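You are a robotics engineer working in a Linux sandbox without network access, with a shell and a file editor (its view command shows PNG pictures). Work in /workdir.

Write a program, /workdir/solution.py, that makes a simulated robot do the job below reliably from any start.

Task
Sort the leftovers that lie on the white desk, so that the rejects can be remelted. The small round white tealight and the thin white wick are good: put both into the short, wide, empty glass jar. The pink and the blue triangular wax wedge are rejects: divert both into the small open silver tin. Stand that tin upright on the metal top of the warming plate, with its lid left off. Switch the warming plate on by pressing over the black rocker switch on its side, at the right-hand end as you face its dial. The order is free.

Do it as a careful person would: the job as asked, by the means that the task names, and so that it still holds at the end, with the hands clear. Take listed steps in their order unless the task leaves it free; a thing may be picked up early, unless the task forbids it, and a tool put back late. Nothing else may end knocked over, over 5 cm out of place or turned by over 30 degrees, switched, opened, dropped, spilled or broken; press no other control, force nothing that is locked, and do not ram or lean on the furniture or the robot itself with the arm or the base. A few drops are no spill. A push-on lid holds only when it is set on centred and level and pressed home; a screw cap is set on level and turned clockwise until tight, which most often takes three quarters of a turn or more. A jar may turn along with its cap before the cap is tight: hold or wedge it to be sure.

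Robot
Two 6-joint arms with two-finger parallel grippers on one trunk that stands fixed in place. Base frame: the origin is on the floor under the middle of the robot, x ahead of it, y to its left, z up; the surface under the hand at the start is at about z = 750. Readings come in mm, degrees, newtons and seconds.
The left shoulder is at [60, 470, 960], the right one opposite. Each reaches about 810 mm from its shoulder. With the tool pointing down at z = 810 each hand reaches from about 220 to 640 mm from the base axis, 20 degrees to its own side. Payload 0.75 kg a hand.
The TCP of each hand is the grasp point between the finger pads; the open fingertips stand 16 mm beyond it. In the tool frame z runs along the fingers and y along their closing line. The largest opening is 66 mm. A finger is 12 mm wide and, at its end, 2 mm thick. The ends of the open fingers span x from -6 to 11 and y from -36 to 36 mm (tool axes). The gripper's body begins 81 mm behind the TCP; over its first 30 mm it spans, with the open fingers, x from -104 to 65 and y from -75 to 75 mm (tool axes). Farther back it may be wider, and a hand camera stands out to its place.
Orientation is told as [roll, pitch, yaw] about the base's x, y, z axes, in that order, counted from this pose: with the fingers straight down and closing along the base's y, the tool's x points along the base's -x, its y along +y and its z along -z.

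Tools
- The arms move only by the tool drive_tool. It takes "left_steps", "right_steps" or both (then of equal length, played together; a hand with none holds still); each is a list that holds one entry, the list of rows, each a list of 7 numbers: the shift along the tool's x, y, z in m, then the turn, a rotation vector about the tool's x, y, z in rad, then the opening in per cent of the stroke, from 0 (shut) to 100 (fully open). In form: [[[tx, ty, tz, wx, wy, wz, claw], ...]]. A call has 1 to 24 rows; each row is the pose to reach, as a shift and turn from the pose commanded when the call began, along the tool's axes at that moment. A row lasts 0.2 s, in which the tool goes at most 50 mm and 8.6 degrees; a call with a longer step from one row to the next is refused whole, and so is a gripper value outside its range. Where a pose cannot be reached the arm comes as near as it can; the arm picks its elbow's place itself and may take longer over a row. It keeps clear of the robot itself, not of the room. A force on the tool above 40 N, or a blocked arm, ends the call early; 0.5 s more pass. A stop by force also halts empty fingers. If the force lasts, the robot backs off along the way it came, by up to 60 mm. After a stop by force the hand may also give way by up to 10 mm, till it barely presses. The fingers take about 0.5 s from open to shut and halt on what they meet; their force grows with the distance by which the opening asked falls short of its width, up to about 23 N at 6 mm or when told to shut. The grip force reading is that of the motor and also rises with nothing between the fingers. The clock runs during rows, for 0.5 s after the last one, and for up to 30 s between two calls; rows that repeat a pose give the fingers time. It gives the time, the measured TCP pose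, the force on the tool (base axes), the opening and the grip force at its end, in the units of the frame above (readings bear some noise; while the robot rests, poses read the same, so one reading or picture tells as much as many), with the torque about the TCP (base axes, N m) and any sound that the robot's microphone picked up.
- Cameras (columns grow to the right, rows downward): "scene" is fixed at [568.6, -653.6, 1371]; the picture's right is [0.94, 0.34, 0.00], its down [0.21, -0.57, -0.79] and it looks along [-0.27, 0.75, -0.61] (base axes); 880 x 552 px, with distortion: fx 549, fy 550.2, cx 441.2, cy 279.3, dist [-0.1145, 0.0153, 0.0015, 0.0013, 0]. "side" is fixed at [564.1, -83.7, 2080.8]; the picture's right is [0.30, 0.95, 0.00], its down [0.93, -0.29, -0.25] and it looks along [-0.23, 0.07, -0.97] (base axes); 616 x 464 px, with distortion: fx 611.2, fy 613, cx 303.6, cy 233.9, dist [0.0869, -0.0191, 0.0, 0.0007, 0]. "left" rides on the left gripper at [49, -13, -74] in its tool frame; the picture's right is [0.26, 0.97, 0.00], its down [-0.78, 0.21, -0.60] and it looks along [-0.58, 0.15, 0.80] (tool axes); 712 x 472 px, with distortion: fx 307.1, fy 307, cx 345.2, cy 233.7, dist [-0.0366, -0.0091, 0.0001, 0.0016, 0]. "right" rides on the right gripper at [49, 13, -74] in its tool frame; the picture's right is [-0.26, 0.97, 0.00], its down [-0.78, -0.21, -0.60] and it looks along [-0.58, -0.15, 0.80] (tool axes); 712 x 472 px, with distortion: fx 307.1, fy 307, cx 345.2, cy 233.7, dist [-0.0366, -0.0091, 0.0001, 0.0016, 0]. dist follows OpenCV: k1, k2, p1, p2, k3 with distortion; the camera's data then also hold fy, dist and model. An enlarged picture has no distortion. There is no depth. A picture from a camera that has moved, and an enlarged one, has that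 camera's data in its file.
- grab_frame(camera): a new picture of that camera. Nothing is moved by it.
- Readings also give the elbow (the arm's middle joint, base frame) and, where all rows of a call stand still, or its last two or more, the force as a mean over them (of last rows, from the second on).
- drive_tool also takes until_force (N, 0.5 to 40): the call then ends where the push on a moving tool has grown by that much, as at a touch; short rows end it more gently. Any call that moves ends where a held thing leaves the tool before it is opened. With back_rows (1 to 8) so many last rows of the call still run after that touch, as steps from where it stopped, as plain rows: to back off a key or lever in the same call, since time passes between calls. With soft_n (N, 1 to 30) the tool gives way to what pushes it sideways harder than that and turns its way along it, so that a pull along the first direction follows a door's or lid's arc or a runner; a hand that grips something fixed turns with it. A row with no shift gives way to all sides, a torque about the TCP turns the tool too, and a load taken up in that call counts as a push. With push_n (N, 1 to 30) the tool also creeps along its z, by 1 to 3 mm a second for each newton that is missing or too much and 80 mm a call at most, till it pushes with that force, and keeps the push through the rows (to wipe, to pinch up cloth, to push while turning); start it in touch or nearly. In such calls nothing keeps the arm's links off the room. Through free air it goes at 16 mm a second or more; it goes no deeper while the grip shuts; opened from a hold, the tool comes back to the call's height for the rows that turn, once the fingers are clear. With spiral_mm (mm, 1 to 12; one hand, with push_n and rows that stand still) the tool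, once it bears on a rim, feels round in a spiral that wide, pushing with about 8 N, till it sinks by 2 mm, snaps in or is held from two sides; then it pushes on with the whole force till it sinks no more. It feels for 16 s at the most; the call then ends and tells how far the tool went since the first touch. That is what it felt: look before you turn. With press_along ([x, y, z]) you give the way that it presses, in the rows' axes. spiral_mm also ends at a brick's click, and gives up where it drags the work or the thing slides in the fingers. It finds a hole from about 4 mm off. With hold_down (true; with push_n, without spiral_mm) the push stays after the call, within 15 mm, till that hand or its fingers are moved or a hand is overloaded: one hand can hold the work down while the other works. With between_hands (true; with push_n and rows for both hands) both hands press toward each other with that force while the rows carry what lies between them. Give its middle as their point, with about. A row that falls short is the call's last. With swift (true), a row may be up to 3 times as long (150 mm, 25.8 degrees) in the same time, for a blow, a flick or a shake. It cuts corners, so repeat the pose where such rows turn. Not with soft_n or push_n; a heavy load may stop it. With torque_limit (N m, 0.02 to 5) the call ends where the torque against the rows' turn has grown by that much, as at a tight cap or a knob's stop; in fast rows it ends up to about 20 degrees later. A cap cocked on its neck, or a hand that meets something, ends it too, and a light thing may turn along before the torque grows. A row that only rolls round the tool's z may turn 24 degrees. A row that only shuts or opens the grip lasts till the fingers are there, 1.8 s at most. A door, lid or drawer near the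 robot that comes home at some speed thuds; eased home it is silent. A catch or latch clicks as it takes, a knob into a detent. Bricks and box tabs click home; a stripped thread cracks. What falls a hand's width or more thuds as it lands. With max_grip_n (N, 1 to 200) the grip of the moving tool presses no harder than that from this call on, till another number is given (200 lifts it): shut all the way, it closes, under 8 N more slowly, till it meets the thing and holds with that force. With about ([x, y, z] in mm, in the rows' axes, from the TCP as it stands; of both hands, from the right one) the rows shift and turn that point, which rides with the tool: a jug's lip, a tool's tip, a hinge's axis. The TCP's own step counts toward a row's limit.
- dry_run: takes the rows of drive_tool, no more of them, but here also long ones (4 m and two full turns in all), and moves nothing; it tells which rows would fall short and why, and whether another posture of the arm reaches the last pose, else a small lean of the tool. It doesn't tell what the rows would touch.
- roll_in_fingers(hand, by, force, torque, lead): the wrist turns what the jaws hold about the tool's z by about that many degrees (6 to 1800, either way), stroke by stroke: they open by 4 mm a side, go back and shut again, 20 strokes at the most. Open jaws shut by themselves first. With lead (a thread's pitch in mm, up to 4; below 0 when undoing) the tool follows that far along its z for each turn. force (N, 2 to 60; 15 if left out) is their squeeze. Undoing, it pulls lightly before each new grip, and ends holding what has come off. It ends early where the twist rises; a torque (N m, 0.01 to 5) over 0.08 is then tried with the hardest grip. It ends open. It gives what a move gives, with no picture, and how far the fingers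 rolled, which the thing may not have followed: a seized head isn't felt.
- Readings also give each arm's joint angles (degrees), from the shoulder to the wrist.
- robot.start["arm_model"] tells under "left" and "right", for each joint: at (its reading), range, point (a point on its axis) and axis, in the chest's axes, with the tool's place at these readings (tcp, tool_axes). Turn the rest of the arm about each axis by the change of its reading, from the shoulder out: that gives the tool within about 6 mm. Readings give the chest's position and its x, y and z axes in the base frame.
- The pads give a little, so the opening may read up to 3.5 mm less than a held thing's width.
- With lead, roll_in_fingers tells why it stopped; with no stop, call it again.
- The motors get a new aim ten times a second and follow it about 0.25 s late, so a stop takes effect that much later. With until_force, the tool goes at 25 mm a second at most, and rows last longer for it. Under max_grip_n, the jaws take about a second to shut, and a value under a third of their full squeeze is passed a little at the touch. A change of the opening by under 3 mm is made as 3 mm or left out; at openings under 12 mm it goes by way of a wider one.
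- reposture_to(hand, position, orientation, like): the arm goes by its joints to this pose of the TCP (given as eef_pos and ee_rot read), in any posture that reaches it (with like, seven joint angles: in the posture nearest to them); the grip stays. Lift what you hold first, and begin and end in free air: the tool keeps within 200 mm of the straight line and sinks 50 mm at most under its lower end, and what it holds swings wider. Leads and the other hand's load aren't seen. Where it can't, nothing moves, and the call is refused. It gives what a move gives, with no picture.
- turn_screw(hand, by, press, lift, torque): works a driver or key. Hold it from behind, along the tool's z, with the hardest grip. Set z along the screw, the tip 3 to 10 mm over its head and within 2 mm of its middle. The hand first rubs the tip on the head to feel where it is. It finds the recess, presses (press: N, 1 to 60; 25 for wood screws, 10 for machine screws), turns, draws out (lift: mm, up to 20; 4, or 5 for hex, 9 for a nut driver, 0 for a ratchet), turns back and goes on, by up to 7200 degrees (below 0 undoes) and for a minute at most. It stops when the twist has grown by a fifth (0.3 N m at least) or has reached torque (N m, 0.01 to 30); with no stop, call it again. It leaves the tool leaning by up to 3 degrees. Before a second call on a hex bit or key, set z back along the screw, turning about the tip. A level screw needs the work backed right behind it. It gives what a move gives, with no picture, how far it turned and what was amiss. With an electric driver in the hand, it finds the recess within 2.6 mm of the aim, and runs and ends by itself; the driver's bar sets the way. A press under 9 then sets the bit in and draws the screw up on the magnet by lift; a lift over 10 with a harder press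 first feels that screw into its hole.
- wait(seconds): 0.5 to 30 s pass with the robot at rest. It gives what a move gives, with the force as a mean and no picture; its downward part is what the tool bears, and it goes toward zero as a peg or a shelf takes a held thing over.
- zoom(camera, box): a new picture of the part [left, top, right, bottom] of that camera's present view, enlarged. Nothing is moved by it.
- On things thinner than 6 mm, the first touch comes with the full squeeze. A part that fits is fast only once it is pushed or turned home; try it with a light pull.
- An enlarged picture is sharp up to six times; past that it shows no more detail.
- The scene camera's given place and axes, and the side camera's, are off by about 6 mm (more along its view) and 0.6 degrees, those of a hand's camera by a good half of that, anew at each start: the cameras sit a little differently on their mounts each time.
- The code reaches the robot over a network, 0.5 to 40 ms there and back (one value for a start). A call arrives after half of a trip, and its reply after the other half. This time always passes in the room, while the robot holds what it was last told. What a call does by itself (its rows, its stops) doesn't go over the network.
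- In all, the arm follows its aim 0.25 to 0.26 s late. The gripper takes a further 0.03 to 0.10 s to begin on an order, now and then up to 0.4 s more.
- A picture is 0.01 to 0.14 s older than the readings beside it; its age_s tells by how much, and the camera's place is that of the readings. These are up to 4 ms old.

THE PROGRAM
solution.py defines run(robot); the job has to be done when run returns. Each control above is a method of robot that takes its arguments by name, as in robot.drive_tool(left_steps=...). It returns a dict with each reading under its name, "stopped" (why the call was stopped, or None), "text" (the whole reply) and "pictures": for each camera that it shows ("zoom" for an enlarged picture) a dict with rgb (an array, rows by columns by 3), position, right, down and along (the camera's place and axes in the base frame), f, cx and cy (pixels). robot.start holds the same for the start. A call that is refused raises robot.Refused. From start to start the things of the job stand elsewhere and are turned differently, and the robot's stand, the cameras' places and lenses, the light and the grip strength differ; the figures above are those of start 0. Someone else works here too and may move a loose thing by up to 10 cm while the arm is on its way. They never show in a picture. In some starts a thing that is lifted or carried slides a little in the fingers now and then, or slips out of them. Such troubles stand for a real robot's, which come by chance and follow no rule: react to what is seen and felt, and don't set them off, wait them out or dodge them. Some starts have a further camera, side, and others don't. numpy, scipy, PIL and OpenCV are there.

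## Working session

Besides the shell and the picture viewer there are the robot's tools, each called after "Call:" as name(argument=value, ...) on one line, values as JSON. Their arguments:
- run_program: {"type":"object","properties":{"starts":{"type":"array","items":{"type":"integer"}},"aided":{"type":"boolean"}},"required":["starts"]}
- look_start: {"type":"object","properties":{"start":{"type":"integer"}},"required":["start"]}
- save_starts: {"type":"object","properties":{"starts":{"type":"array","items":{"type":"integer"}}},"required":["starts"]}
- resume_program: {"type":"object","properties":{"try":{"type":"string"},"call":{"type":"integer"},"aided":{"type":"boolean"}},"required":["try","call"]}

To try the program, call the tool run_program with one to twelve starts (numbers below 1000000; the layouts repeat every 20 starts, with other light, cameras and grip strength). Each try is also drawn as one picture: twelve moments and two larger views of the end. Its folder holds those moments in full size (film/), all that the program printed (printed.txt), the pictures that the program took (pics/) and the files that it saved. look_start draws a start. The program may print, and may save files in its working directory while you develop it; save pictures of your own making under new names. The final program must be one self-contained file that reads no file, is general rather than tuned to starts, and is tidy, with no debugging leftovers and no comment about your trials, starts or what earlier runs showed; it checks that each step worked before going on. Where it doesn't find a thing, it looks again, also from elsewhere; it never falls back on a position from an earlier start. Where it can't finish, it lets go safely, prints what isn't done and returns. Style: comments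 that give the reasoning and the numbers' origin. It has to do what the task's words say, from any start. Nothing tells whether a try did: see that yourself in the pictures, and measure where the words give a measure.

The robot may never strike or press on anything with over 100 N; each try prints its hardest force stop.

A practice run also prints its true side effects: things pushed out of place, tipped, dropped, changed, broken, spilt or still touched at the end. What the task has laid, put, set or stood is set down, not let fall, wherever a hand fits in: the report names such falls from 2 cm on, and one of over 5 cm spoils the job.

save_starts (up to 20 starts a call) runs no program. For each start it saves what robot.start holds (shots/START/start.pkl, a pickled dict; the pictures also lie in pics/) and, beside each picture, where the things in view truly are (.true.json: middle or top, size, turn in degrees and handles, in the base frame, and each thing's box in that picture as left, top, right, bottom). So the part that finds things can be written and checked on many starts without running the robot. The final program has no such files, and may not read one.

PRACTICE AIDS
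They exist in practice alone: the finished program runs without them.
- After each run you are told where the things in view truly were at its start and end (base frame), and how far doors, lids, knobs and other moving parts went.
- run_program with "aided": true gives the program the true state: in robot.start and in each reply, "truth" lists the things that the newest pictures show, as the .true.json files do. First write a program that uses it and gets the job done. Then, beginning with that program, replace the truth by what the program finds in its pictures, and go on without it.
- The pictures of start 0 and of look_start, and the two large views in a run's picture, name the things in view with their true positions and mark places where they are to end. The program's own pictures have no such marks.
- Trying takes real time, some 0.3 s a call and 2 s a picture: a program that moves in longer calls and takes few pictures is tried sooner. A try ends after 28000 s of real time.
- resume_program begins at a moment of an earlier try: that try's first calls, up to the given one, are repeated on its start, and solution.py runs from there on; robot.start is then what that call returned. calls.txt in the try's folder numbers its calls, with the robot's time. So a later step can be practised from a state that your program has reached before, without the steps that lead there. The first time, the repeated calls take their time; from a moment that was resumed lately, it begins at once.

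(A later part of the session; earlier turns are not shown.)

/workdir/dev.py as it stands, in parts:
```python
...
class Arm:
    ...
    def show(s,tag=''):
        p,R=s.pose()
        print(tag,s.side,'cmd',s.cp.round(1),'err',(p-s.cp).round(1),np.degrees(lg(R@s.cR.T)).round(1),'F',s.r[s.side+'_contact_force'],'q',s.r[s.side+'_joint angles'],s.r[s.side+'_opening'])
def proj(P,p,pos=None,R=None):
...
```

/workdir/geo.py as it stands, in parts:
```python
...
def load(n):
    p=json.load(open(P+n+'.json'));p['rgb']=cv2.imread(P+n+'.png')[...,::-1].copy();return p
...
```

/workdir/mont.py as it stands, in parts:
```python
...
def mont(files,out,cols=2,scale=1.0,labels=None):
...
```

```bash
cd /workdir; cat cal1.py; cat cal2.py; cat solution.py; cat mont.py; cat fing.py
```

```text
import cv2,json,sys,numpy as np
from dev import *
from scipy import ndimage as ni
from scipy.optimize import least_squares
from scipy.spatial import cKDTree
np.set_printoptions(precision=2,suppress=True,linewidth=200)
def dots(rgb):
    g=rgb.astype(np.float32).mean(2)
    bg=cv2.medianBlur(g.astype(np.uint8),11).astype(np.float32)
    d=cv2.GaussianBlur((bg-g)/(bg+20),(0,0),0.8)
    m=(d==ni.maximum_filter(d,5))&(d>0.10)&(bg>90)
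    out=[]
    for y,x in zip(*np.nonzero(m)):
        if 3<=y<g.shape[0]-3 and 3<=x<g.shape[1]-3:
            w=(d[y-2:y+3,x-2:x+3]-0.35*d[y,x]).clip(0);yy,xx=np.mgrid[-2:3,-2:3]
            out.append([x+(w*xx).sum()/w.sum(),y+(w*yy).sum()/w.sum()])
    return np.array(out)
def grid(top,yaw):
    a=np.radians(yaw);u=np.array([np.cos(a),np.sin(a),0]);v=np.array([-np.sin(a),np.cos(a),0])
    return np.array([top+u*(i-5.5)*11.8+v*(j-2)*11.8 for i in range(12) for j in range(5)])
def truepose(pic,G,rng):
    R0=np.c_[pic['right'],pic['down'],pic['along']];u,_,vt=np.linalg.svd(R0);R0=u@vt;p0=np.array(pic['position'])
    d=dots(pic['rgb']);tree=cKDTree(d);best=None
    c=G.mean(0)
    cand=[]
    for yaw in np.radians(np.arange(-8,9,1.5)):
      for sc in (0.9,0.95,1,1.05,1.1):
        uv=proj(G,pic,p0,R0);m=uv.mean(0);Q=np.array([[np.cos(yaw),-np.sin(yaw)],[np.sin(yaw),np.cos(yaw)]])*sc
        uv=(uv-m)@Q.T+m
        df=(d[:,None]-uv[None]).reshape(-1,2);df=df[np.abs(df).max(1)<60]
        h,_,_=np.histogram2d(df[:,0],df[:,1],bins=120,range=[[-60,60]]*2);h=cv2.GaussianBlur(h,(0,0),1.5)
        pk=np.argwhere(h==ni.maximum_filter(h,5));pk=pk[np.argsort(-h[tuple(pk.T)])[:4]]
        cand+=[(h[tuple(k)],uv+k-59.5) for k in pk]
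    cand.sort(key=lambda c:-c[0])
    for _,uv in cand[:25]:
        x=np.zeros(6)
        for th in (4,3,2,1.2,1.0):
            dist,ix=tree.query(uv);k=dist<th
            if k.sum()<10:break
            s=least_squares(lambda x:np.r_[(proj(G[k],pic,p0+x[3:],rv(x[:3])@R0)-d[ix[k]]).ravel(),x[3:]*1e-3],x,x_scale=[.01]*3+[1]*3,loss='soft_l1',f_scale=.3);x=s.x
            uv=proj(G,pic,p0+x[3:],rv(x[:3])@R0)
        else:
            e=np.sqrt(np.mean(s.fun[:-3]**2))
            if best is None or k.sum()>best[0]: best=(k.sum(),e,x)
    return best,p0,R0
if __name__=='__main__':
  for run in sys.argv[1:]:
    D=pickle.load(open(run+'/cal.pkl','rb'));out=[]
    top=[t for d in D for t in d[4] if 'top' in t and t['name']=='warming plate'][0]
    G=grid(np.array(top['top']),top['yaw'])
    for tag,side,r,pic,T in D:
        b,p0,R0=truepose(pic,G,None)
        if b is None: print('none');continue
        n,e,x=b;pm=np.array(r[side+'_eef_pos']);Rm=rpy2R(r[side+'_ee_rot'])
        dtcp=p0+x[3:]+rv(x[:3])@(pm-p0)-pm
        print(side,n,'%.2f'%e,'rot',np.degrees(x[:3]),'tool',np.degrees(Rm.T@x[:3]),'dTCP',dtcp,'q',np.delete(r[side+'_joint angles'],2))
        out.append((side,n,r,x[:3],dtcp))
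    pickle.dump(out,open(run+'/fit.pkl','wb'))
import sys,numpy as np,pickle
from dev import *
from scipy.optimize import least_squares
np.set_printoptions(precision=2,suppress=True,linewidth=200)
AM=pickle.load(open('shots/0/start.pkl','rb'))['arm_model']
def chain(m,q):
    R=np.eye(3);t=np.zeros(3);ax=[];pt=[]
    for a,p,at,qq in zip(m['axis'],m['point'],m['at'],q):
        a=np.array(a,float)
        if not a.any(): continue
        a/=np.linalg.norm(a);p=np.array(p)
        ax.append(R@a);pt.append(R@p+t+[0,0,960])
        Q=rv(a*np.radians(qq-at));t=t+R@(p-Q@p);R=R@Q
    return R@np.array(m['tcp'])+t+[0,0,960],R@np.array(m['tool_axes']).T,np.array(ax),np.array(pt)
def gtorque(p,R,ax,pt):
    # masses: upper arm, forearm, hand
    coms=[((pt[1]+pt[2])/2*0.6+0.4*pt[2],0.8,2),((pt[2]+pt[4])/2,0.75,3),(p-R[:,2]*120,0.85,6)]
    tau=np.zeros(6)
    for c,m,n in coms:
        for j in range(n): tau[j]+=ax[j]@np.cross((c-pt[j])/1000,[0,0,-9.81*m])
    return tau
def fit(F,side,mode):
    m=AM[side];rows=[]
    for s,n,r,w,d in F:
        if s!=side: continue
        q=np.array(r[side+'_joint angles']);p,R,ax,pt=chain(m,q);rows.append((q,p,R,gtorque(p,R,ax,pt),w,d))
    def pred(x,q,p,R,tau):
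        dq=x[:6].copy()
        if 'g' in mode: dq+=x[6:12]*tau
        if 's' in mode: dq+=x[24:30]*(np.delete(q,2)-[40,25,70,0,85,40])/100
        p2,R2,_,_=chain(m,q+np.insert(dq,2,0))
        p2=p2+R2@x[15:18]+x[21:24];R2=rv(np.radians(x[18:21]))@R2@rv(np.radians(x[12:15]))
        return lg(R2@R.T),p2-p
    def res(x):
        o=[]
        for q,p,R,tau,w,d in rows:
            a,b=pred(x,q,p,R,tau);o+=list(np.degrees(a-w)/0.15)+list((b-d)/0.7)
        return np.r_[o,x[:6]/5,x[6:12]/1,x[12:15]/0.5,x[15:18]/4,x[18:21]/0.3,x[21:24]/(20 if 'b' in mode else 1),x[24:30]/2]
    s=least_squares(res,np.zeros(30),loss='soft_l1');x=s.x
    e=s.fun[:-30].reshape(-1,6)*([.15]*3+[.7]*3)
    print(side,mode,'off',x[:6],'g',x[6:12],'mount',x[12:18],'base',x[18:24],'scale',x[24:],'\n   med abs',np.median(abs(e),0));return e
if __name__=='__main__':
  for run in sys.argv[1:]:
    F=pickle.load(open(run+'/fit.pkl','rb'))
    for side in sorted({f[0] for f in F}):
        for mode in ['','b','g','gb','gsb']: e=fit(F,side,mode)
        print(e)
import sys,os,pickle
sys.path.insert(0,'/workdir')
from kin import *
def run(robot):
    rng=np.random.default_rng(0);log=[]
    for side in ('right','left'):
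        K=Kin(side);r=robot.start
        p0=np.array([330,-170*K.sg,1020.]);R0=rpy2R([0,0,0])
        r=robot.reposture_to(hand=side,position=list(p0),orientation=[0,0,0]);print(r['text'])
        cp,cR=p0,R0;c=K.ik(cp,cR);print(c)
        for k in range(45):
            if k%3==0:
                while True:
                    p=np.array([rng.uniform(260,420),-K.sg*rng.uniform(70,330),rng.uniform(900,1000)]);R=rpy2R([rng.uniform(-20,20),rng.uniform(-20,20),rng.uniform(-70,70)])
                    t=K.ik(p,R)
                    if t is not None and t[2]>40 and t[4]>30: break
                n=int(np.ceil(max(np.linalg.norm(p-cp)/25,np.abs(t-c).max()/4.5)))
                n=min(n,24)
            else:
                t=c+rng.normal(0,[0.8,1.2,2,1.5,1.5,1.5]);n=3
            sm=lambda u:u if k%6<3 else (1-(1-u)**1.6)
            qs=[c+(t-c)*sm((i+1)/n) for i in range(n)]+[t]*(k%2)
            rows=[]
            for q in qs[:24]:
                a,b=K.fk(q);rows.append([float(x) for x in list(cR.T@(a-cp)/1000)+list(lg(cR.T@b))+[100]])
            try: r=robot.drive_tool(**{side+'_steps':[rows]})
            except robot.Refused as e: print('refused',e);continue
            c=t;cp,cR=K.fk(c)
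            log.append((side,k,c,{a:b for a,b in r.items() if a!='pictures'}))
            if r['stopped']: print(r['stopped'])
        robot.reposture_to(hand=side,position=[200,-300*K.sg,1100],orientation=[0,0,0])
    pickle.dump(log,open('fr.pkl','wb'))
import sys
from PIL import Image, ImageDraw
def mont(files,out,cols=2,scale=1.0,labels=None):
    ims=[Image.open(f).convert('RGB') if isinstance(f,str) else Image.fromarray(f) for f in files]
    ims=[im.resize((int(im.width*scale),int(im.height*scale)),Image.LANCZOS) if scale!=1 else im for im in ims]
    W=max(i.width for i in ims);H=max(i.height for i in ims)
    rows=(len(ims)+cols-1)//cols
    m=Image.new('RGB',(W*cols,H*rows))
    for j,im in enumerate(ims):
        m.paste(im,((j%cols)*W,(j//cols)*H))
        t=labels[j] if labels else (files[j].split('/')[-1] if isinstance(files[j],str) else '')
        d=ImageDraw.Draw(m); d.rectangle([(j%cols)*W,(j//cols)*H,(j%cols)*W+6*len(t)+4,(j//cols)*H+12],fill='black'); d.text(((j%cols)*W+2,(j//cols)*H),t,fill='yellow')
    m.save(out)
if __name__=='__main__':
    mont(sys.argv[4:],sys.argv[1],int(sys.argv[2]),float(sys.argv[3]))
import numpy as np,cv2,pickle
from dev import *
np.set_printoptions(precision=3,suppress=True,linewidth=200)
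# nominal mounts from all starts
for side in('left','right'):
    ps=[];Rs=[]
    for i in range(20):
        s=pickle.load(open(f'shots/{i}/start.pkl','rb'));p=s['pictures'][side];Rm=rpy2R(s[side+'_ee_rot'])
        ps.append(Rm.T@(p['position']-np.array(s[side+'_eef_pos'])));Rs.append(Rm.T@np.c_[p['right'],p['down'],p['along']])
    print(side,np.mean(ps,0),np.std(ps,0),np.mean(Rs,0).T.ravel(),np.std(Rs,0).max())
pos=np.mean(ps,0);R=np.mean(Rs,0)
K=np.array([[307.1,0,345.2],[0,307,233.7],[0,0,1]])
def ray(uv):
    x=cv2.undistortPoints(np.float64([[uv]]),K,p['dist'])[0,0];d=R@np.r_[x,1];return d/np.linalg.norm(d)
def tri(obs):
    A=[];b=[]
    for sg,op,uv in obs:
        d=ray(uv);M=np.diag([1,sg,1]);o=M@pos-[0,op/2,0];d=M@d;Pm=np.eye(3)-np.outer(d,d);A.append(Pm);b.append(Pm@o)
    x,r,_,_=np.linalg.lstsq(np.vstack(A),np.concatenate(b),rcond=None);return x,np.sqrt(r)
print('A-',tri([(-1,33.1,(280.5,188)),(-1,65.9,(236,200)),(-1,0,(327,176))]))
print('A+',tri([(1,33.1,(379,163)),(1,65.9,(431,150)),(1,0,(329,176))]))
print('B',tri([(-1,33.1,(291,212)),(-1,65.9,(248,222))]))
print('C',tri([(-1,33.1,(177,291)),(-1,0,(272,274))]))
print('D',tri([(-1,33.1,(273,236)),(-1,65.9,(223,247))]))
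print('E',tri([(-1,33.1,(240,471)),(-1,0,(322,464))]))
print('F',tri([(-1,33.1,(97,413)),(-1,0,(218,400))]))
print('G',tri([(1,33.1,(700,325)),(1,0,(520,359))]))
def line(obs):
    N=[];c=[]
    for sg,op,a,b in obs:
        M=np.diag([1,sg,1]);n=M@np.cross(ray(a),ray(b));n/=np.linalg.norm(n);N.append(n);c.append(n@(M@pos-[0,op/2,0]))
    N=np.array(N);c=np.array(c)
    for z in(16,6,-4,-14,-24,-34): print(z,np.linalg.lstsq(N[:,:2],c-N[:,2]*z,rcond=None)[0])
print('outer');line([(-1,0,(326,177),(193,274)),(-1,33.1,(278,189),(106,298))]);line([(1,0,(331,176),(432,226)),(1,33.1,(383,162.5),(545,204))])
print('far inner');line([(-1,33.1,(291,212),(263,471)),(-1,65.9,(248,222),(199,471))])
```

View /workdir/start0/pics/000_scene.png

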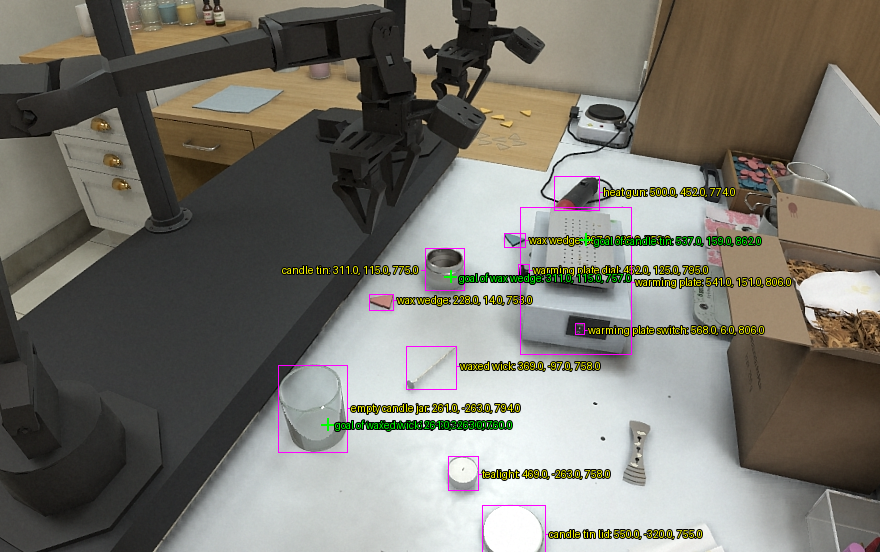

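View /workdir/start0/pics/000_side.png

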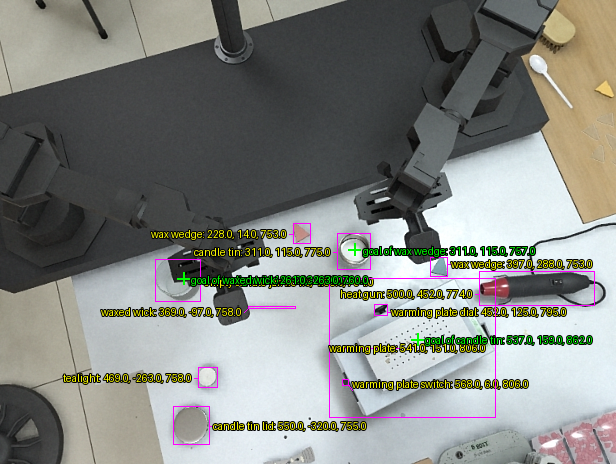

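```bash
cd /workdir; python3 mont.py /tmp/a.png 2 1 start0/pics/000_left.png start0/pics/000_right.png; cat shots/0/pics/000_scene.true.json | head -120; ls runs runs/004_start0 runs/004_start0/pics
```

```text
{"time_s": 0.0, "things": [{"name": "tealight", "centre": [469.0, -263.0, 758.0], "size": [38.0, 38.0, 17.0], "yaw": 18.0, "tilt": 0, "foot_top_z": [750.0, 767.0], "box": [448, 456, 478, 490]}, {"name": "empty candle jar", "centre": [261.0, -263.0, 794.0], "size": [80.0, 78.0, 88.0], "yaw": -127.0, "tilt": 0, "foot_top_z": [750.0, 838.0], "box": [278, 365, 347, 452]}, {"name": "waxed wick", "centre": [369.0, -97.0, 758.0], "size": [110.0, 13.0, 15.0], "yaw": 71.0, "tilt": 0, "foot_top_z": [750.0, 765.0], "box": [406, 346, 456, 389]}, {"name": "wax wedge", "centre": [228.0, 14.0, 753.0], "size": [37.0, 39.0, 6.0], "yaw": 103.0, "tilt": 0, "foot_top_z": [750.0, 756.0], "box": [369, 294, 393, 310]}, {"name": "candle tin", "centre": [311.0, 115.0, 775.0], "size": [72.0, 72.0, 50.0], "yaw": 10.0, "tilt": 0, "foot_top_z": [750.0, 800.0], "box": [425, 248, 464, 290]}, {"name": "wax wedge", "centre": [397.0, 288.0, 753.0], "size": [37.0, 39.0, 6.0], "yaw": 59.0, "tilt": 0, "foot_top_z": [750.0, 756.0], "box": [504, 233, 525, 247]}, {"name": "warming plate", "top": [537.0, 159.0, 862.0], "size": [200.0, 104.0], "yaw": -82.0}, {"name": "warming plate switch", "centre": [568.0, 6.0, 806.0], "moves": "turns", "axis": [-0.99, -0.14, 0.0], "pivot": [567.0, 7.0, 806.0], "now": -0.0, "shut_open": [0.0, 24.0], "box": [575, 323, 584, 334]}, {"name": "warming plate dial", "centre": [452.0, 125.0, 795.0], "handles": [[449.0, 125.0, 795.0]], "moves": "turns", "axis": [0.99, 0.14, 0.0], "pivot": [462.0, 127.0, 795.0], "now": 0.0, "shut_open": [0.0, 210.0], "box": [518, 264, 529, 282]},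 {"name": "warming plate", "centre": [541.0, 151.0, 806.0], "size": [292.0, 162.0, 112.0], "yaw": -82.0, "tilt": 0, "foot_top_z": [750.0, 862.0], "box": [520, 207, 631, 354]}, {"name": "candle tin lid", "centre": [550.0, -320.0, 755.0], "size": [71.0, 70.0, 11.0], "yaw": -90.0, "tilt": 0, "foot_top_z": [750.0, 761.0], "box": [482, 505, 545, 566]}, {"name": "heat gun", "centre": [500.0, 452.0, 774.0], "size": [226.0, 66.0, 58.0], "yaw": -103.0, "tilt": 4, "foot_top_z": [736.0, 811.0], "box": [554, 176, 599, 210]}]}runs:
002_start13
003_start0
004_start0
005_start0
005_start13
005_start5

runs/004_start0:
calls.txt
film
film.png
pics
printed.txt
solution.py

runs/004_start0/pics:
000_left.json
000_left.png
000_right.json
000_right.png
000_scene.json
000_scene.png
000_side.json
000_side.png
003_zoom.json
003_zoom.png
004_zoom.json
004_zoom.png
005_zoom.json
005_zoom.png
006_zoom.json
006_zoom.png
007_zoom.json
007_zoom.png
008_zoom.json
008_zoom.png
009_zoom.json
009_zoom.png
012_zoom.json
012_zoom.png
014_zoom.json
014_zoom.png
015_right.json
015_right.png
018_zoom.json
018_zoom.png
019_right.json
019_right.png
020_side.json
020_side.png
022_right.json
022_right.png
025_right.json
025_right.png
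028_right.json
028_right.png
032_right.json
032_right.png
033_scene.json
033_scene.png
036_left.json
036_left.png
```

View /tmp/a.png

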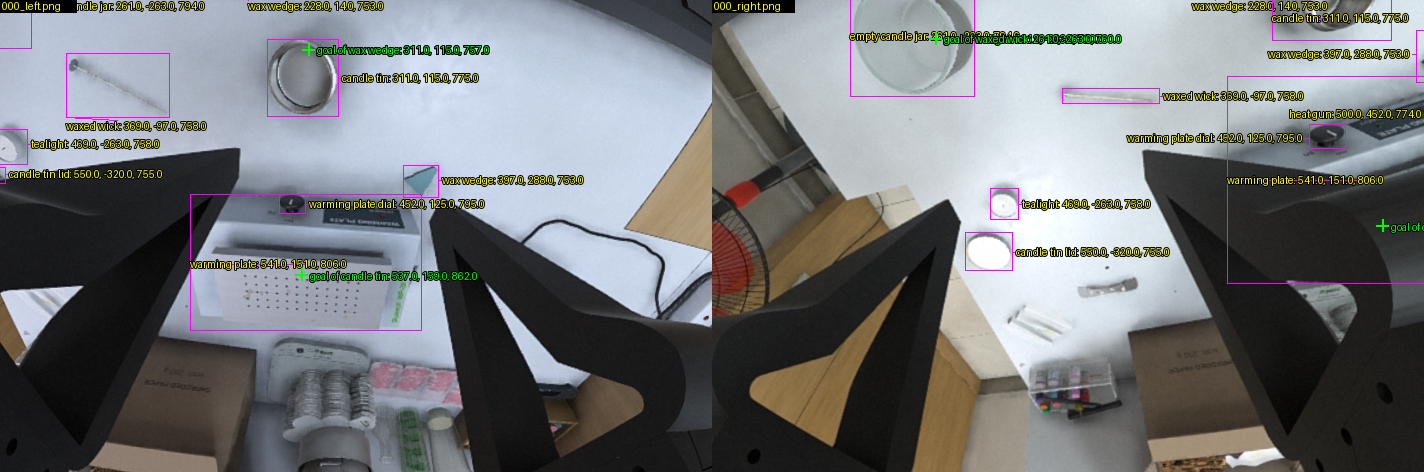

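```bash
cd /workdir; cat runs/004_start0/pics/014_zoom.json; echo; cat runs/004_start0/pics/015_right.json; echo; cat runs/004_start0/pics/003_zoom.json; echo;  cat runs/004_start0/pics/000_scene.json; echo; grep -n zoom runs/004_start0/calls.txt | head -20
python3 - <<'E'
import pickle,numpy as np,cv2
from mont import mont
ims=[]
for i in (0,3,7,13):
    s=pickle.load(open(f'shots/{i}/start.pkl','rb'))
    for side in('left','right'):
        ims.append(cv2.resize(s['pictures'][side]['rgb'][120:280,170:510],None,fx=2,fy=2,interpolation=cv2.INTER_CUBIC))
mont(ims,'/tmp/a.png',2)
E
```

```text
{"position": [568.6, -653.6, 1371.0], "right": [0.9409, 0.3387, 0.0], "down": [0.2061, -0.5726, -0.7935], "along": [-0.2688, 0.7466, -0.6085], "f": 2397.4, "cx": 463.4, "cy": 407.7, "age_s": 0.026}
{"position": [394.3, -151.4, 1078.5], "right": [0.9957, 0.0924, 0.0014], "down": [0.0736, -0.8022, 0.5925], "along": [0.0558, -0.5898, -0.8056], "f": 307.1, "cx": 345.2, "cy": 233.7, "fy": 307.0, "dist": [-0.0366, -0.0091, 0.0001, 0.0016, 0], "model": "radial", "age_s": 0.045}
{"position": [568.6, -653.6, 1371.0], "right": [0.9409, 0.3387, 0.0], "down": [0.2061, -0.5726, -0.7935], "along": [-0.2688, 0.7466, -0.6085], "f": 2126.4, "cx": -127.2, "cy": 413.6, "age_s": 0.038}
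{"position": [568.6, -653.6, 1371.0], "right": [0.9409, 0.3387, 0.0], "down": [0.2061, -0.5726, -0.7935], "along": [-0.2688, 0.7466, -0.6085], "f": 549.0, "cx": 441.2, "cy": 279.3, "fy": 550.2, "dist": [-0.1145, 0.0153, 0.0015, 0.0013, 0], "model": "radial", "age_s": 0.055}
3:3 3.7 s zoom
4:4 3.7 s zoom
5:5 3.8 s zoom
6:6 3.9 s zoom
7:7 3.9 s zoom
8:8 4.0 s zoom
9:9 4.1 s zoom
11:11 6.9 s zoom
13:13 9.1 s zoom
16:16 13.4 s zoom
```

View /tmp/a.png

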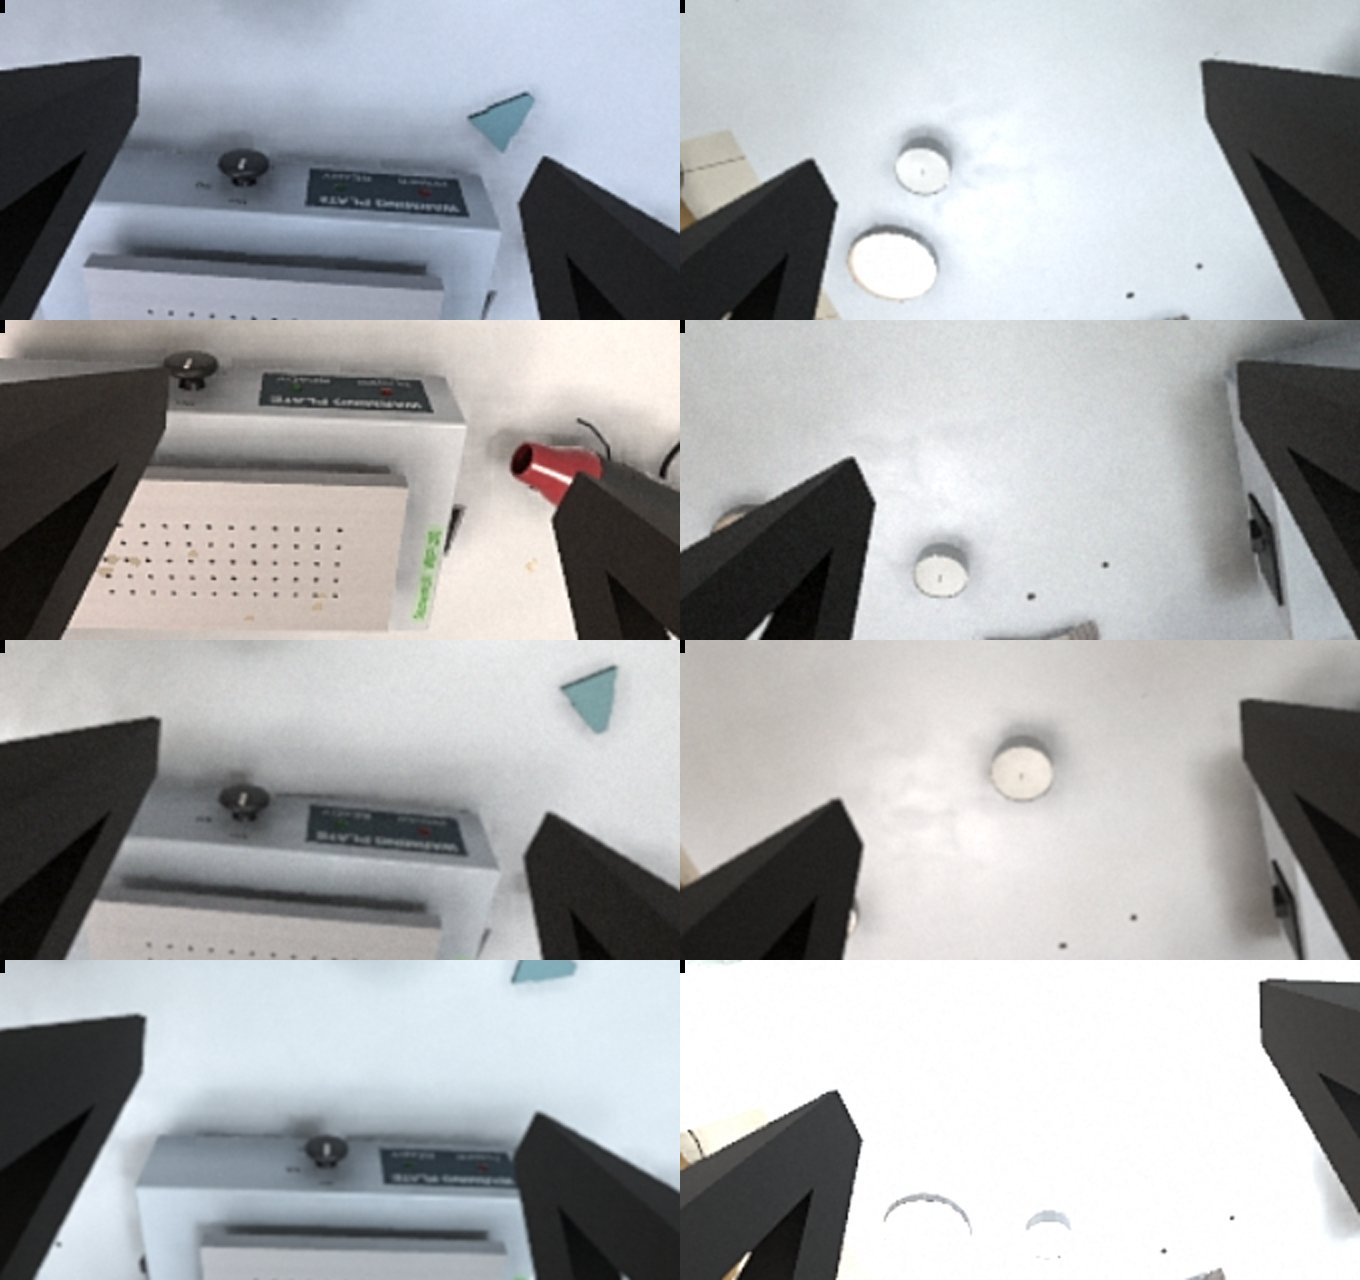

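```bash
mkdir -p /workdir/src && cd /workdir && cat > src/a_geom.py <<'E'
"""Sort the candle leftovers, stand the tin on the warming plate and switch the plate on.

Lengths are in mm and angles in degrees, in the robot's base frame unless said otherwise.
"""
import itertools
from typing import NamedTuple

import cv2
import numpy as np
from scipy import ndimage, optimize, spatial
from scipy.spatial.transform import Rotation

UP = np.array([0.0, 0.0, 1.0])
DESK = 750.0


class Failed(Exception):
    """A step did not work; the text says what was seen or felt."""


# ------------------------------------------------------------------------------------------
# Poses and the arm's kinematics
# ------------------------------------------------------------------------------------------

def rot_x(angle):
    c, s = np.cos(np.radians(angle)), np.sin(np.radians(angle))
    return np.array([[1, 0, 0], [0, c, -s], [0, s, c]])


def rot_y(angle):
    c, s = np.cos(np.radians(angle)), np.sin(np.radians(angle))
    return np.array([[c, 0, s], [0, 1, 0], [-s, 0, c]])


def rot_z(angle):
    c, s = np.cos(np.radians(angle)), np.sin(np.radians(angle))
    return np.array([[c, -s, 0], [s, c, 0], [0, 0, 1]])


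def from_rotvec(vector):
    return cv2.Rodrigues(np.radians(np.asarray(vector, float)))[0]


def to_rotvec(matrix):
    return np.degrees(Rotation.from_matrix(matrix).as_rotvec())


def heading(angle):
    return rot_z(angle)[:, 0]


def bearing(vector):
    return np.degrees(np.arctan2(vector[1], vector[0]))


def unit(vector):
    return vector / np.linalg.norm(vector, axis=-1, keepdims=True)


def at_height(xy, z):
    xy = np.asarray(xy, float)[..., :2]
    return np.concatenate([xy, np.full(xy.shape[:-1] + (1,), float(z))], axis=-1)


def apart(a, b):
    """The distance between two places as seen from above."""
    return float(np.hypot(a[0] - b[0], a[1] - b[1]))


class Pose(NamedTuple):
    """A frame: its origin and its axes as columns."""
    p: np.ndarray
    R: np.ndarray

    def place(self, points):
        return np.asarray(points, float) @ self.R.T + self.p

    def local(self, points):
        return (np.asarray(points, float) - self.p) @ self.R

    def then(self, inner):
        return Pose(self.place(inner.p), self.R @ inner.R)

    def inverse(self):
        return Pose(-self.p @ self.R, self.R.T)

    def moved(self, shift):
        return Pose(self.p + shift, self.R)

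    def nudged(self, six):
        """This frame shifted by six[:3] and turned by six[3:], both in its own axes."""
        return Pose(self.place(six[:3]), self.R @ from_rotvec(six[3:]))


ORIGIN = Pose(np.zeros(3), np.eye(3))
TOOL_DOWN = np.diag([-1.0, 1.0, -1.0])      # the tool's axes at roll = pitch = yaw = 0


class Chain:
    """One arm's six joints. The lengths are those between the axes in the robot's arm_model."""
    UPPER, FORE, HAND, BEND = 305.85, 300.0, 199.75, 11.23
    # Narrower than the joints' ranges: near full stretch friction alone reads as almost the
    # 40 N that stops a call, and near a straight wrist the two roll joints swing wildly.
    LOW = np.array([-150, -95, 38, -120, 14, -168])
    HIGH = np.array([150, 66, 160, 120, 121, 168])

    def __init__(self, side):
        self.sign = 1 if side == "right" else -1
        self.shoulder = np.array([60.0, -470.0 * self.sign, 959.9])

    def links(self, q):
        swing = rot_z(self.sign * q[0])
        elbow = self.shoulder + swing @ rot_y(q[1] + self.BEND)[:, 2] * self.UPPER
        fore = swing @ rot_y(q[1] + q[2] - 90)
        wrist = elbow + fore[:, 0] * self.FORE
        rolled = fore @ rot_x(self.sign * q[3])
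        axes = rolled @ rot_y(q[4]) @ rot_x(self.sign * q[5]) @ rot_y(90)
        return elbow, wrist, rolled, Pose(wrist + axes[:, 2] * self.HAND, axes)

    def pose(self, q):
        return self.links(q)[3]

    def joints(self, pose):
        """The elbow-up angles for a tool pose, or None where the arm is too short."""
        wrist = pose.p - pose.R[:, 2] * self.HAND - self.shoulder
        cosine = (wrist @ wrist - self.UPPER ** 2 - self.FORE ** 2) / (2 * self.UPPER * self.FORE)
        if abs(cosine) > 1:
            return None
        fold = np.arccos(cosine)
        lean = (np.arctan2(np.hypot(*wrist[:2]), wrist[2])
                - np.arctan2(self.FORE * np.sin(fold), self.UPPER + self.FORE * cosine))
        swing, lift, bend = bearing(wrist), np.degrees(lean) - self.BEND, np.degrees(fold) + self.BEND
        m = (rot_z(swing) @ rot_y(lift + bend - 90)).T @ pose.R @ rot_y(-90)
        return np.array([self.sign * swing, lift, bend,
                         self.sign * np.degrees(np.arctan2(m[1, 0], -m[2, 0])),
                         np.degrees(np.arccos(np.clip(m[0, 0], -1, 1))),
                         self.sign * np.degrees(np.arctan2(m[0, 1], m[0, 2]))])

    def weight_torques(self, q):
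        """N m that the links' weight (0.8, 0.75 and 0.85 kg) puts on each joint."""
        elbow, wrist, rolled, tool = self.links(q)
        side = rot_z(self.sign * q[0])[:, 1]
        axes = [UP, side, side, self.sign * rolled[:, 0], rolled[:, 1], tool.R[:, 2]]
        pivots = [self.shoulder, self.shoulder, elbow, wrist, wrist, wrist]
        masses = [(0.3 * self.shoulder + 0.7 * elbow, 0.8, 2), ((elbow + wrist) / 2, 0.75, 3),
                  (tool.p - 120 * tool.R[:, 2], 0.85, 6)]
        torques = np.zeros(6)
        for (centre, kg, carried_by), j in itertools.product(masses, range(6)):
            if j < carried_by:
                x, y = (centre - pivots[j])[:2] / 1000
                torques[j] += 9.81 * kg * (axes[j][1] * x - axes[j][0] * y)
        return torques

E
cat > src/c_view.py <<'E'

# ------------------------------------------------------------------------------------------
# Pictures
# ------------------------------------------------------------------------------------------

def given_pose(picture):
    """A camera's frame (right, down, along) as its picture tells it."""
    axes = np.column_stack([picture["right"], picture["down"], picture["along"]])
    return Pose(np.array(picture["position"], float), Rotation.from_matrix(axes).as_matrix())


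def sample(image, uv):
    """An image's values at fractional pixel places; uv has any shape that ends in 2."""
    return ndimage.map_coordinates(image, [uv[..., 1], uv[..., 0]], order=1, mode="nearest")


class Sheet(NamedTuple):
    """A picture redrawn as if seen from straight above: rows run along x, columns along y."""
    rgb: np.ndarray
    seen: np.ndarray
    corner: np.ndarray
    step: float

    def xy(self, rows_and_columns):
        return self.corner + self.step * np.asarray(rows_and_columns, float)


class View:
    """A picture with its lens, the camera's pose and the pixels that show the room."""

    def __init__(self, picture, pose):
        self.rgb = np.asarray(picture["rgb"], np.float32)
        self.grey = self.rgb.mean(axis=2)
        self.focal = np.array([picture["f"], picture.get("fy") or picture["f"]], float)
        self.centre = np.array([picture["cx"], picture["cy"]], float)
        self.dist = np.array(picture.get("dist", np.zeros(5)), float)
        self.pose = pose
        self.free = np.ones(self.grey.shape, np.uint8)

    def project(self, points, pose=None):
        local = (pose or self.pose).local(points)
        # Points behind or far beside the camera are held where the lens model still rises.
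        flat = np.clip(local[..., :2] / np.maximum(local[..., 2:], 1.0), -1.45, 1.45)
        x, y = flat[..., 0], flat[..., 1]
        k1, k2, p1, p2, k3 = self.dist
        r2 = x * x + y * y
        gain = 1 + r2 * (k1 + r2 * (k2 + r2 * k3))
        bent = np.stack([x * gain + 2 * p1 * x * y + p2 * (r2 + 2 * x * x),
                         y * gain + 2 * p2 * x * y + p1 * (r2 + 2 * y * y)], axis=-1)
        return bent * self.focal + self.centre

    def shows(self, uv):
        height, width = self.free.shape
        u, v = np.rint(uv[..., 0]).astype(int), np.rint(uv[..., 1]).astype(int)
        inside = (u > 1) & (v > 1) & (u < width - 2) & (v < height - 2)
        return inside & (self.free[v.clip(0, height - 1), u.clip(0, width - 1)] > 0)

    def hide(self, points, margin=0):
        """Mark what a convex body with these corners covers."""
        hull = cv2.convexHull(np.rint(self.project(points)).astype(np.int32))
        cv2.fillConvexPoly(self.free, hull, 0)
        if margin:
            cv2.polylines(self.free, [hull], True, 0, 2 * int(margin) + 1)

    def pixel_size(self, point):
        """The mm that one pixel covers at this point, square to the line of sight."""
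        offset = self.pose.local(point)
        return float(max(offset[2], 1.0) / self.focal[0])

    def sheet(self, low, high, z, step):
        """The level plane at z between two corners, at step mm to the pixel."""
        low = np.asarray(low, float)[:2]
        size = np.ceil((np.asarray(high)[:2] - low) / step).astype(int)
        uv = self.project(at_height(low + step * np.moveaxis(np.indices(size), 0, -1), z))
        shrink = step / self.pixel_size(at_height(low + step * size / 2, z))
        source = cv2.GaussianBlur(self.rgb, (0, 0), 0.4 * shrink) if shrink > 1.3 else self.rgb
        rgb = cv2.remap(source, uv.astype(np.float32), None, cv2.INTER_LINEAR,
                        borderMode=cv2.BORDER_REPLICATE)
        return Sheet(rgb, self.shows(uv), low, step)


def peaks(score, spacing, least):
    """Rows and columns of a map's local maxima above least, best first, to a part of a pixel."""
    top = (score == ndimage.maximum_filter(score, int(spacing) | 1)) & (score > least)
    top[[0, -1]] = top[:, [0, -1]] = False
    r, c = np.nonzero(top)
    order = np.argsort(-score[r, c])
    r, c = r[order], c[order]

    def vertex(before, after):
        return 0.5 * (after - before) / np.maximum(2 * score[r, c] - before - after, 1e-9)

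    return np.column_stack([r + vertex(score[r - 1, c], score[r + 1, c]),
                            c + vertex(score[r, c - 1], score[r, c + 1])]), score[r, c]

E
cat > build.py <<'E'
import sys,glob
# build.py [exp.py] : joins the parts into lib.py; with an experiment file also writes solution.py
parts=sorted(glob.glob('/workdir/src/*.py'))
text=''.join(open(p).read() for p in parts)
open('/workdir/lib.py','w').write(text)
if len(sys.argv)>1:
    extra='' if sys.argv[1]=='final' else '\n\n'+open(sys.argv[1]).read()
    open('/workdir/solution.py','w').write(text+extra)
E
python3 build.py; cat > t_tip.py <<'E'
from lib import *
import pickle
np.set_printoptions(precision=2,suppress=True,linewidth=200)
def mount(side):
    m=1 if side=='right' else -1
    ax=np.array([[-.256*m,.967,0],[-.776,-.205*m,-.597],[-.577,-.1525*m,.803]]).T
    return Pose(np.array([48.8,12.6*m,-74.7]),Rotation.from_matrix(ax).as_matrix())
def edges(g,op):
    xa,xb,t,so,sx,sb,si=g;P=[];T=[];
    for s in(-1,1):
        for d in np.linspace(2,22,8):
            P.append([xa+sx*d,s*(op/2+t+so*d),16.3-d]);T.append(np.array([sx,s*so,-1])*s)
        for u in np.linspace(.2,.8,5):
            P.append([xa+(xb-xa)*u,s*op/2,16.3]);T.append(np.array([1,0,0])*s)
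        for d in np.linspace(2,22,8):
            P.append([xb-sb*d,s*(op/2+si*d),16.3-d]);T.append(np.array([sb,-s*si,1])*s)
    return np.array(P),unit(np.array(T,float))
def normals(v,P,T,pose):
    uv=v.project(P,pose);t=unit(v.project(P+T,pose)-uv);return uv,np.stack([t[:,1],-t[:,0]],1)
g0=np.array([7,-2,.5,.41,.21,.33,.05]);obs=[]
for i in range(20):
    s=pickle.load(open(f'shots/{i}/start.pkl','rb'))
    for side in('left','right'):
        v=View(s['pictures'][side],mount(side));op=s[side+'_opening'];P,T=edges(g0,op)
        uv,n=normals(v,P,T,v.pose);G=np.sqrt(cv2.GaussianBlur(v.grey,(0,0),1))
        sh=np.array(list(itertools.product(np.arange(-7,7.1,.7),repeat=3)))
        U=v.project(P[None]-sh[:,None]);sc=(sample(G,U+2*n)-sample(G,U-2*n)).mean(1);b=sh[np.argmax(np.abs(sc))];sg=np.sign(sc[np.argmax(np.abs(sc))])
        uv=v.project(P-b);tt=np.arange(-4,4.01,.25);pr=sample(v.grey,uv[:,None]+tt[None,:,None]*n[:,None]*sg)
        gr=np.gradient(ndimage.gaussian_filter1d(pr,3,axis=1),axis=1);w=(gr-0.5*gr.max(1,keepdims=True)).clip(0);o=(w*tt).sum(1)/(w.sum(1)+1e-9)
        obs.append((v,op,uv+o[:,None]*n*sg,n,b,pr[:,-1]-pr[:,0]>25,side,sg))
def res(x):
    o=[]
    for k,(v,op,uv,n,b,ok,side,sg) in enumerate(obs):
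        P,T=edges(x[:7],op);o.append(((v.project(P-x[7+3*k:10+3*k])-uv)*n).sum(1)*ok)
    return np.r_[np.concatenate(o),x[7:]/5]
s=optimize.least_squares(res,np.r_[g0,np.concatenate([o[4] for o in obs])],loss='soft_l1',f_scale=.5,max_nfev=15)
print(s.x[:7],{o[7] for o in obs});B=s.x[7:].reshape(-1,2,3);print(B.mean(0),B.std(0),abs(B).max(0))
E_=s.fun[:-120].reshape(40,-1);print(np.sqrt((E_**2).mean(1)));print(np.median(E_[::2],0))
E
python3 t_tip.py
```

```text
[ 8.48 -1.21  2.62  0.39  0.22  0.34  0.09] {np.float32(1.0)}
[[ 0.87 -0.1   0.04]
 [-0.72  0.1   0.17]] [[2.82 1.99 3.77]
 [2.31 2.32 2.75]] [[7.23 3.39 8.47]
 [6.11 4.14 5.24]]
[0.18 0.34 0.73 0.41 0.41 0.23 0.27 0.27 0.34 0.12 0.26 0.51 0.72 0.26 0.18 0.2  0.72 0.2  0.28 0.15 0.54 0.5  0.97 0.16 0.67 0.17 0.15 0.32 0.91 0.51 0.41 0.67 0.41 0.26 0.77 0.57 0.52 0.26 0.31
 0.42]
[ 0.01 -0.   -0.04  0.01  0.04  0.13  0.11  0.13  0.22  0.2   0.15  0.02  0.03 -0.06 -0.11 -0.03 -0.03 -0.05  0.   -0.02  0.02  0.11  0.05 -0.14 -0.04 -0.09 -0.02 -0.13  0.   -0.26  0.   -0.1  -0.2
 -0.1   0.01  0.08  0.05  0.03  0.12  0.05  0.08  0.08]
```

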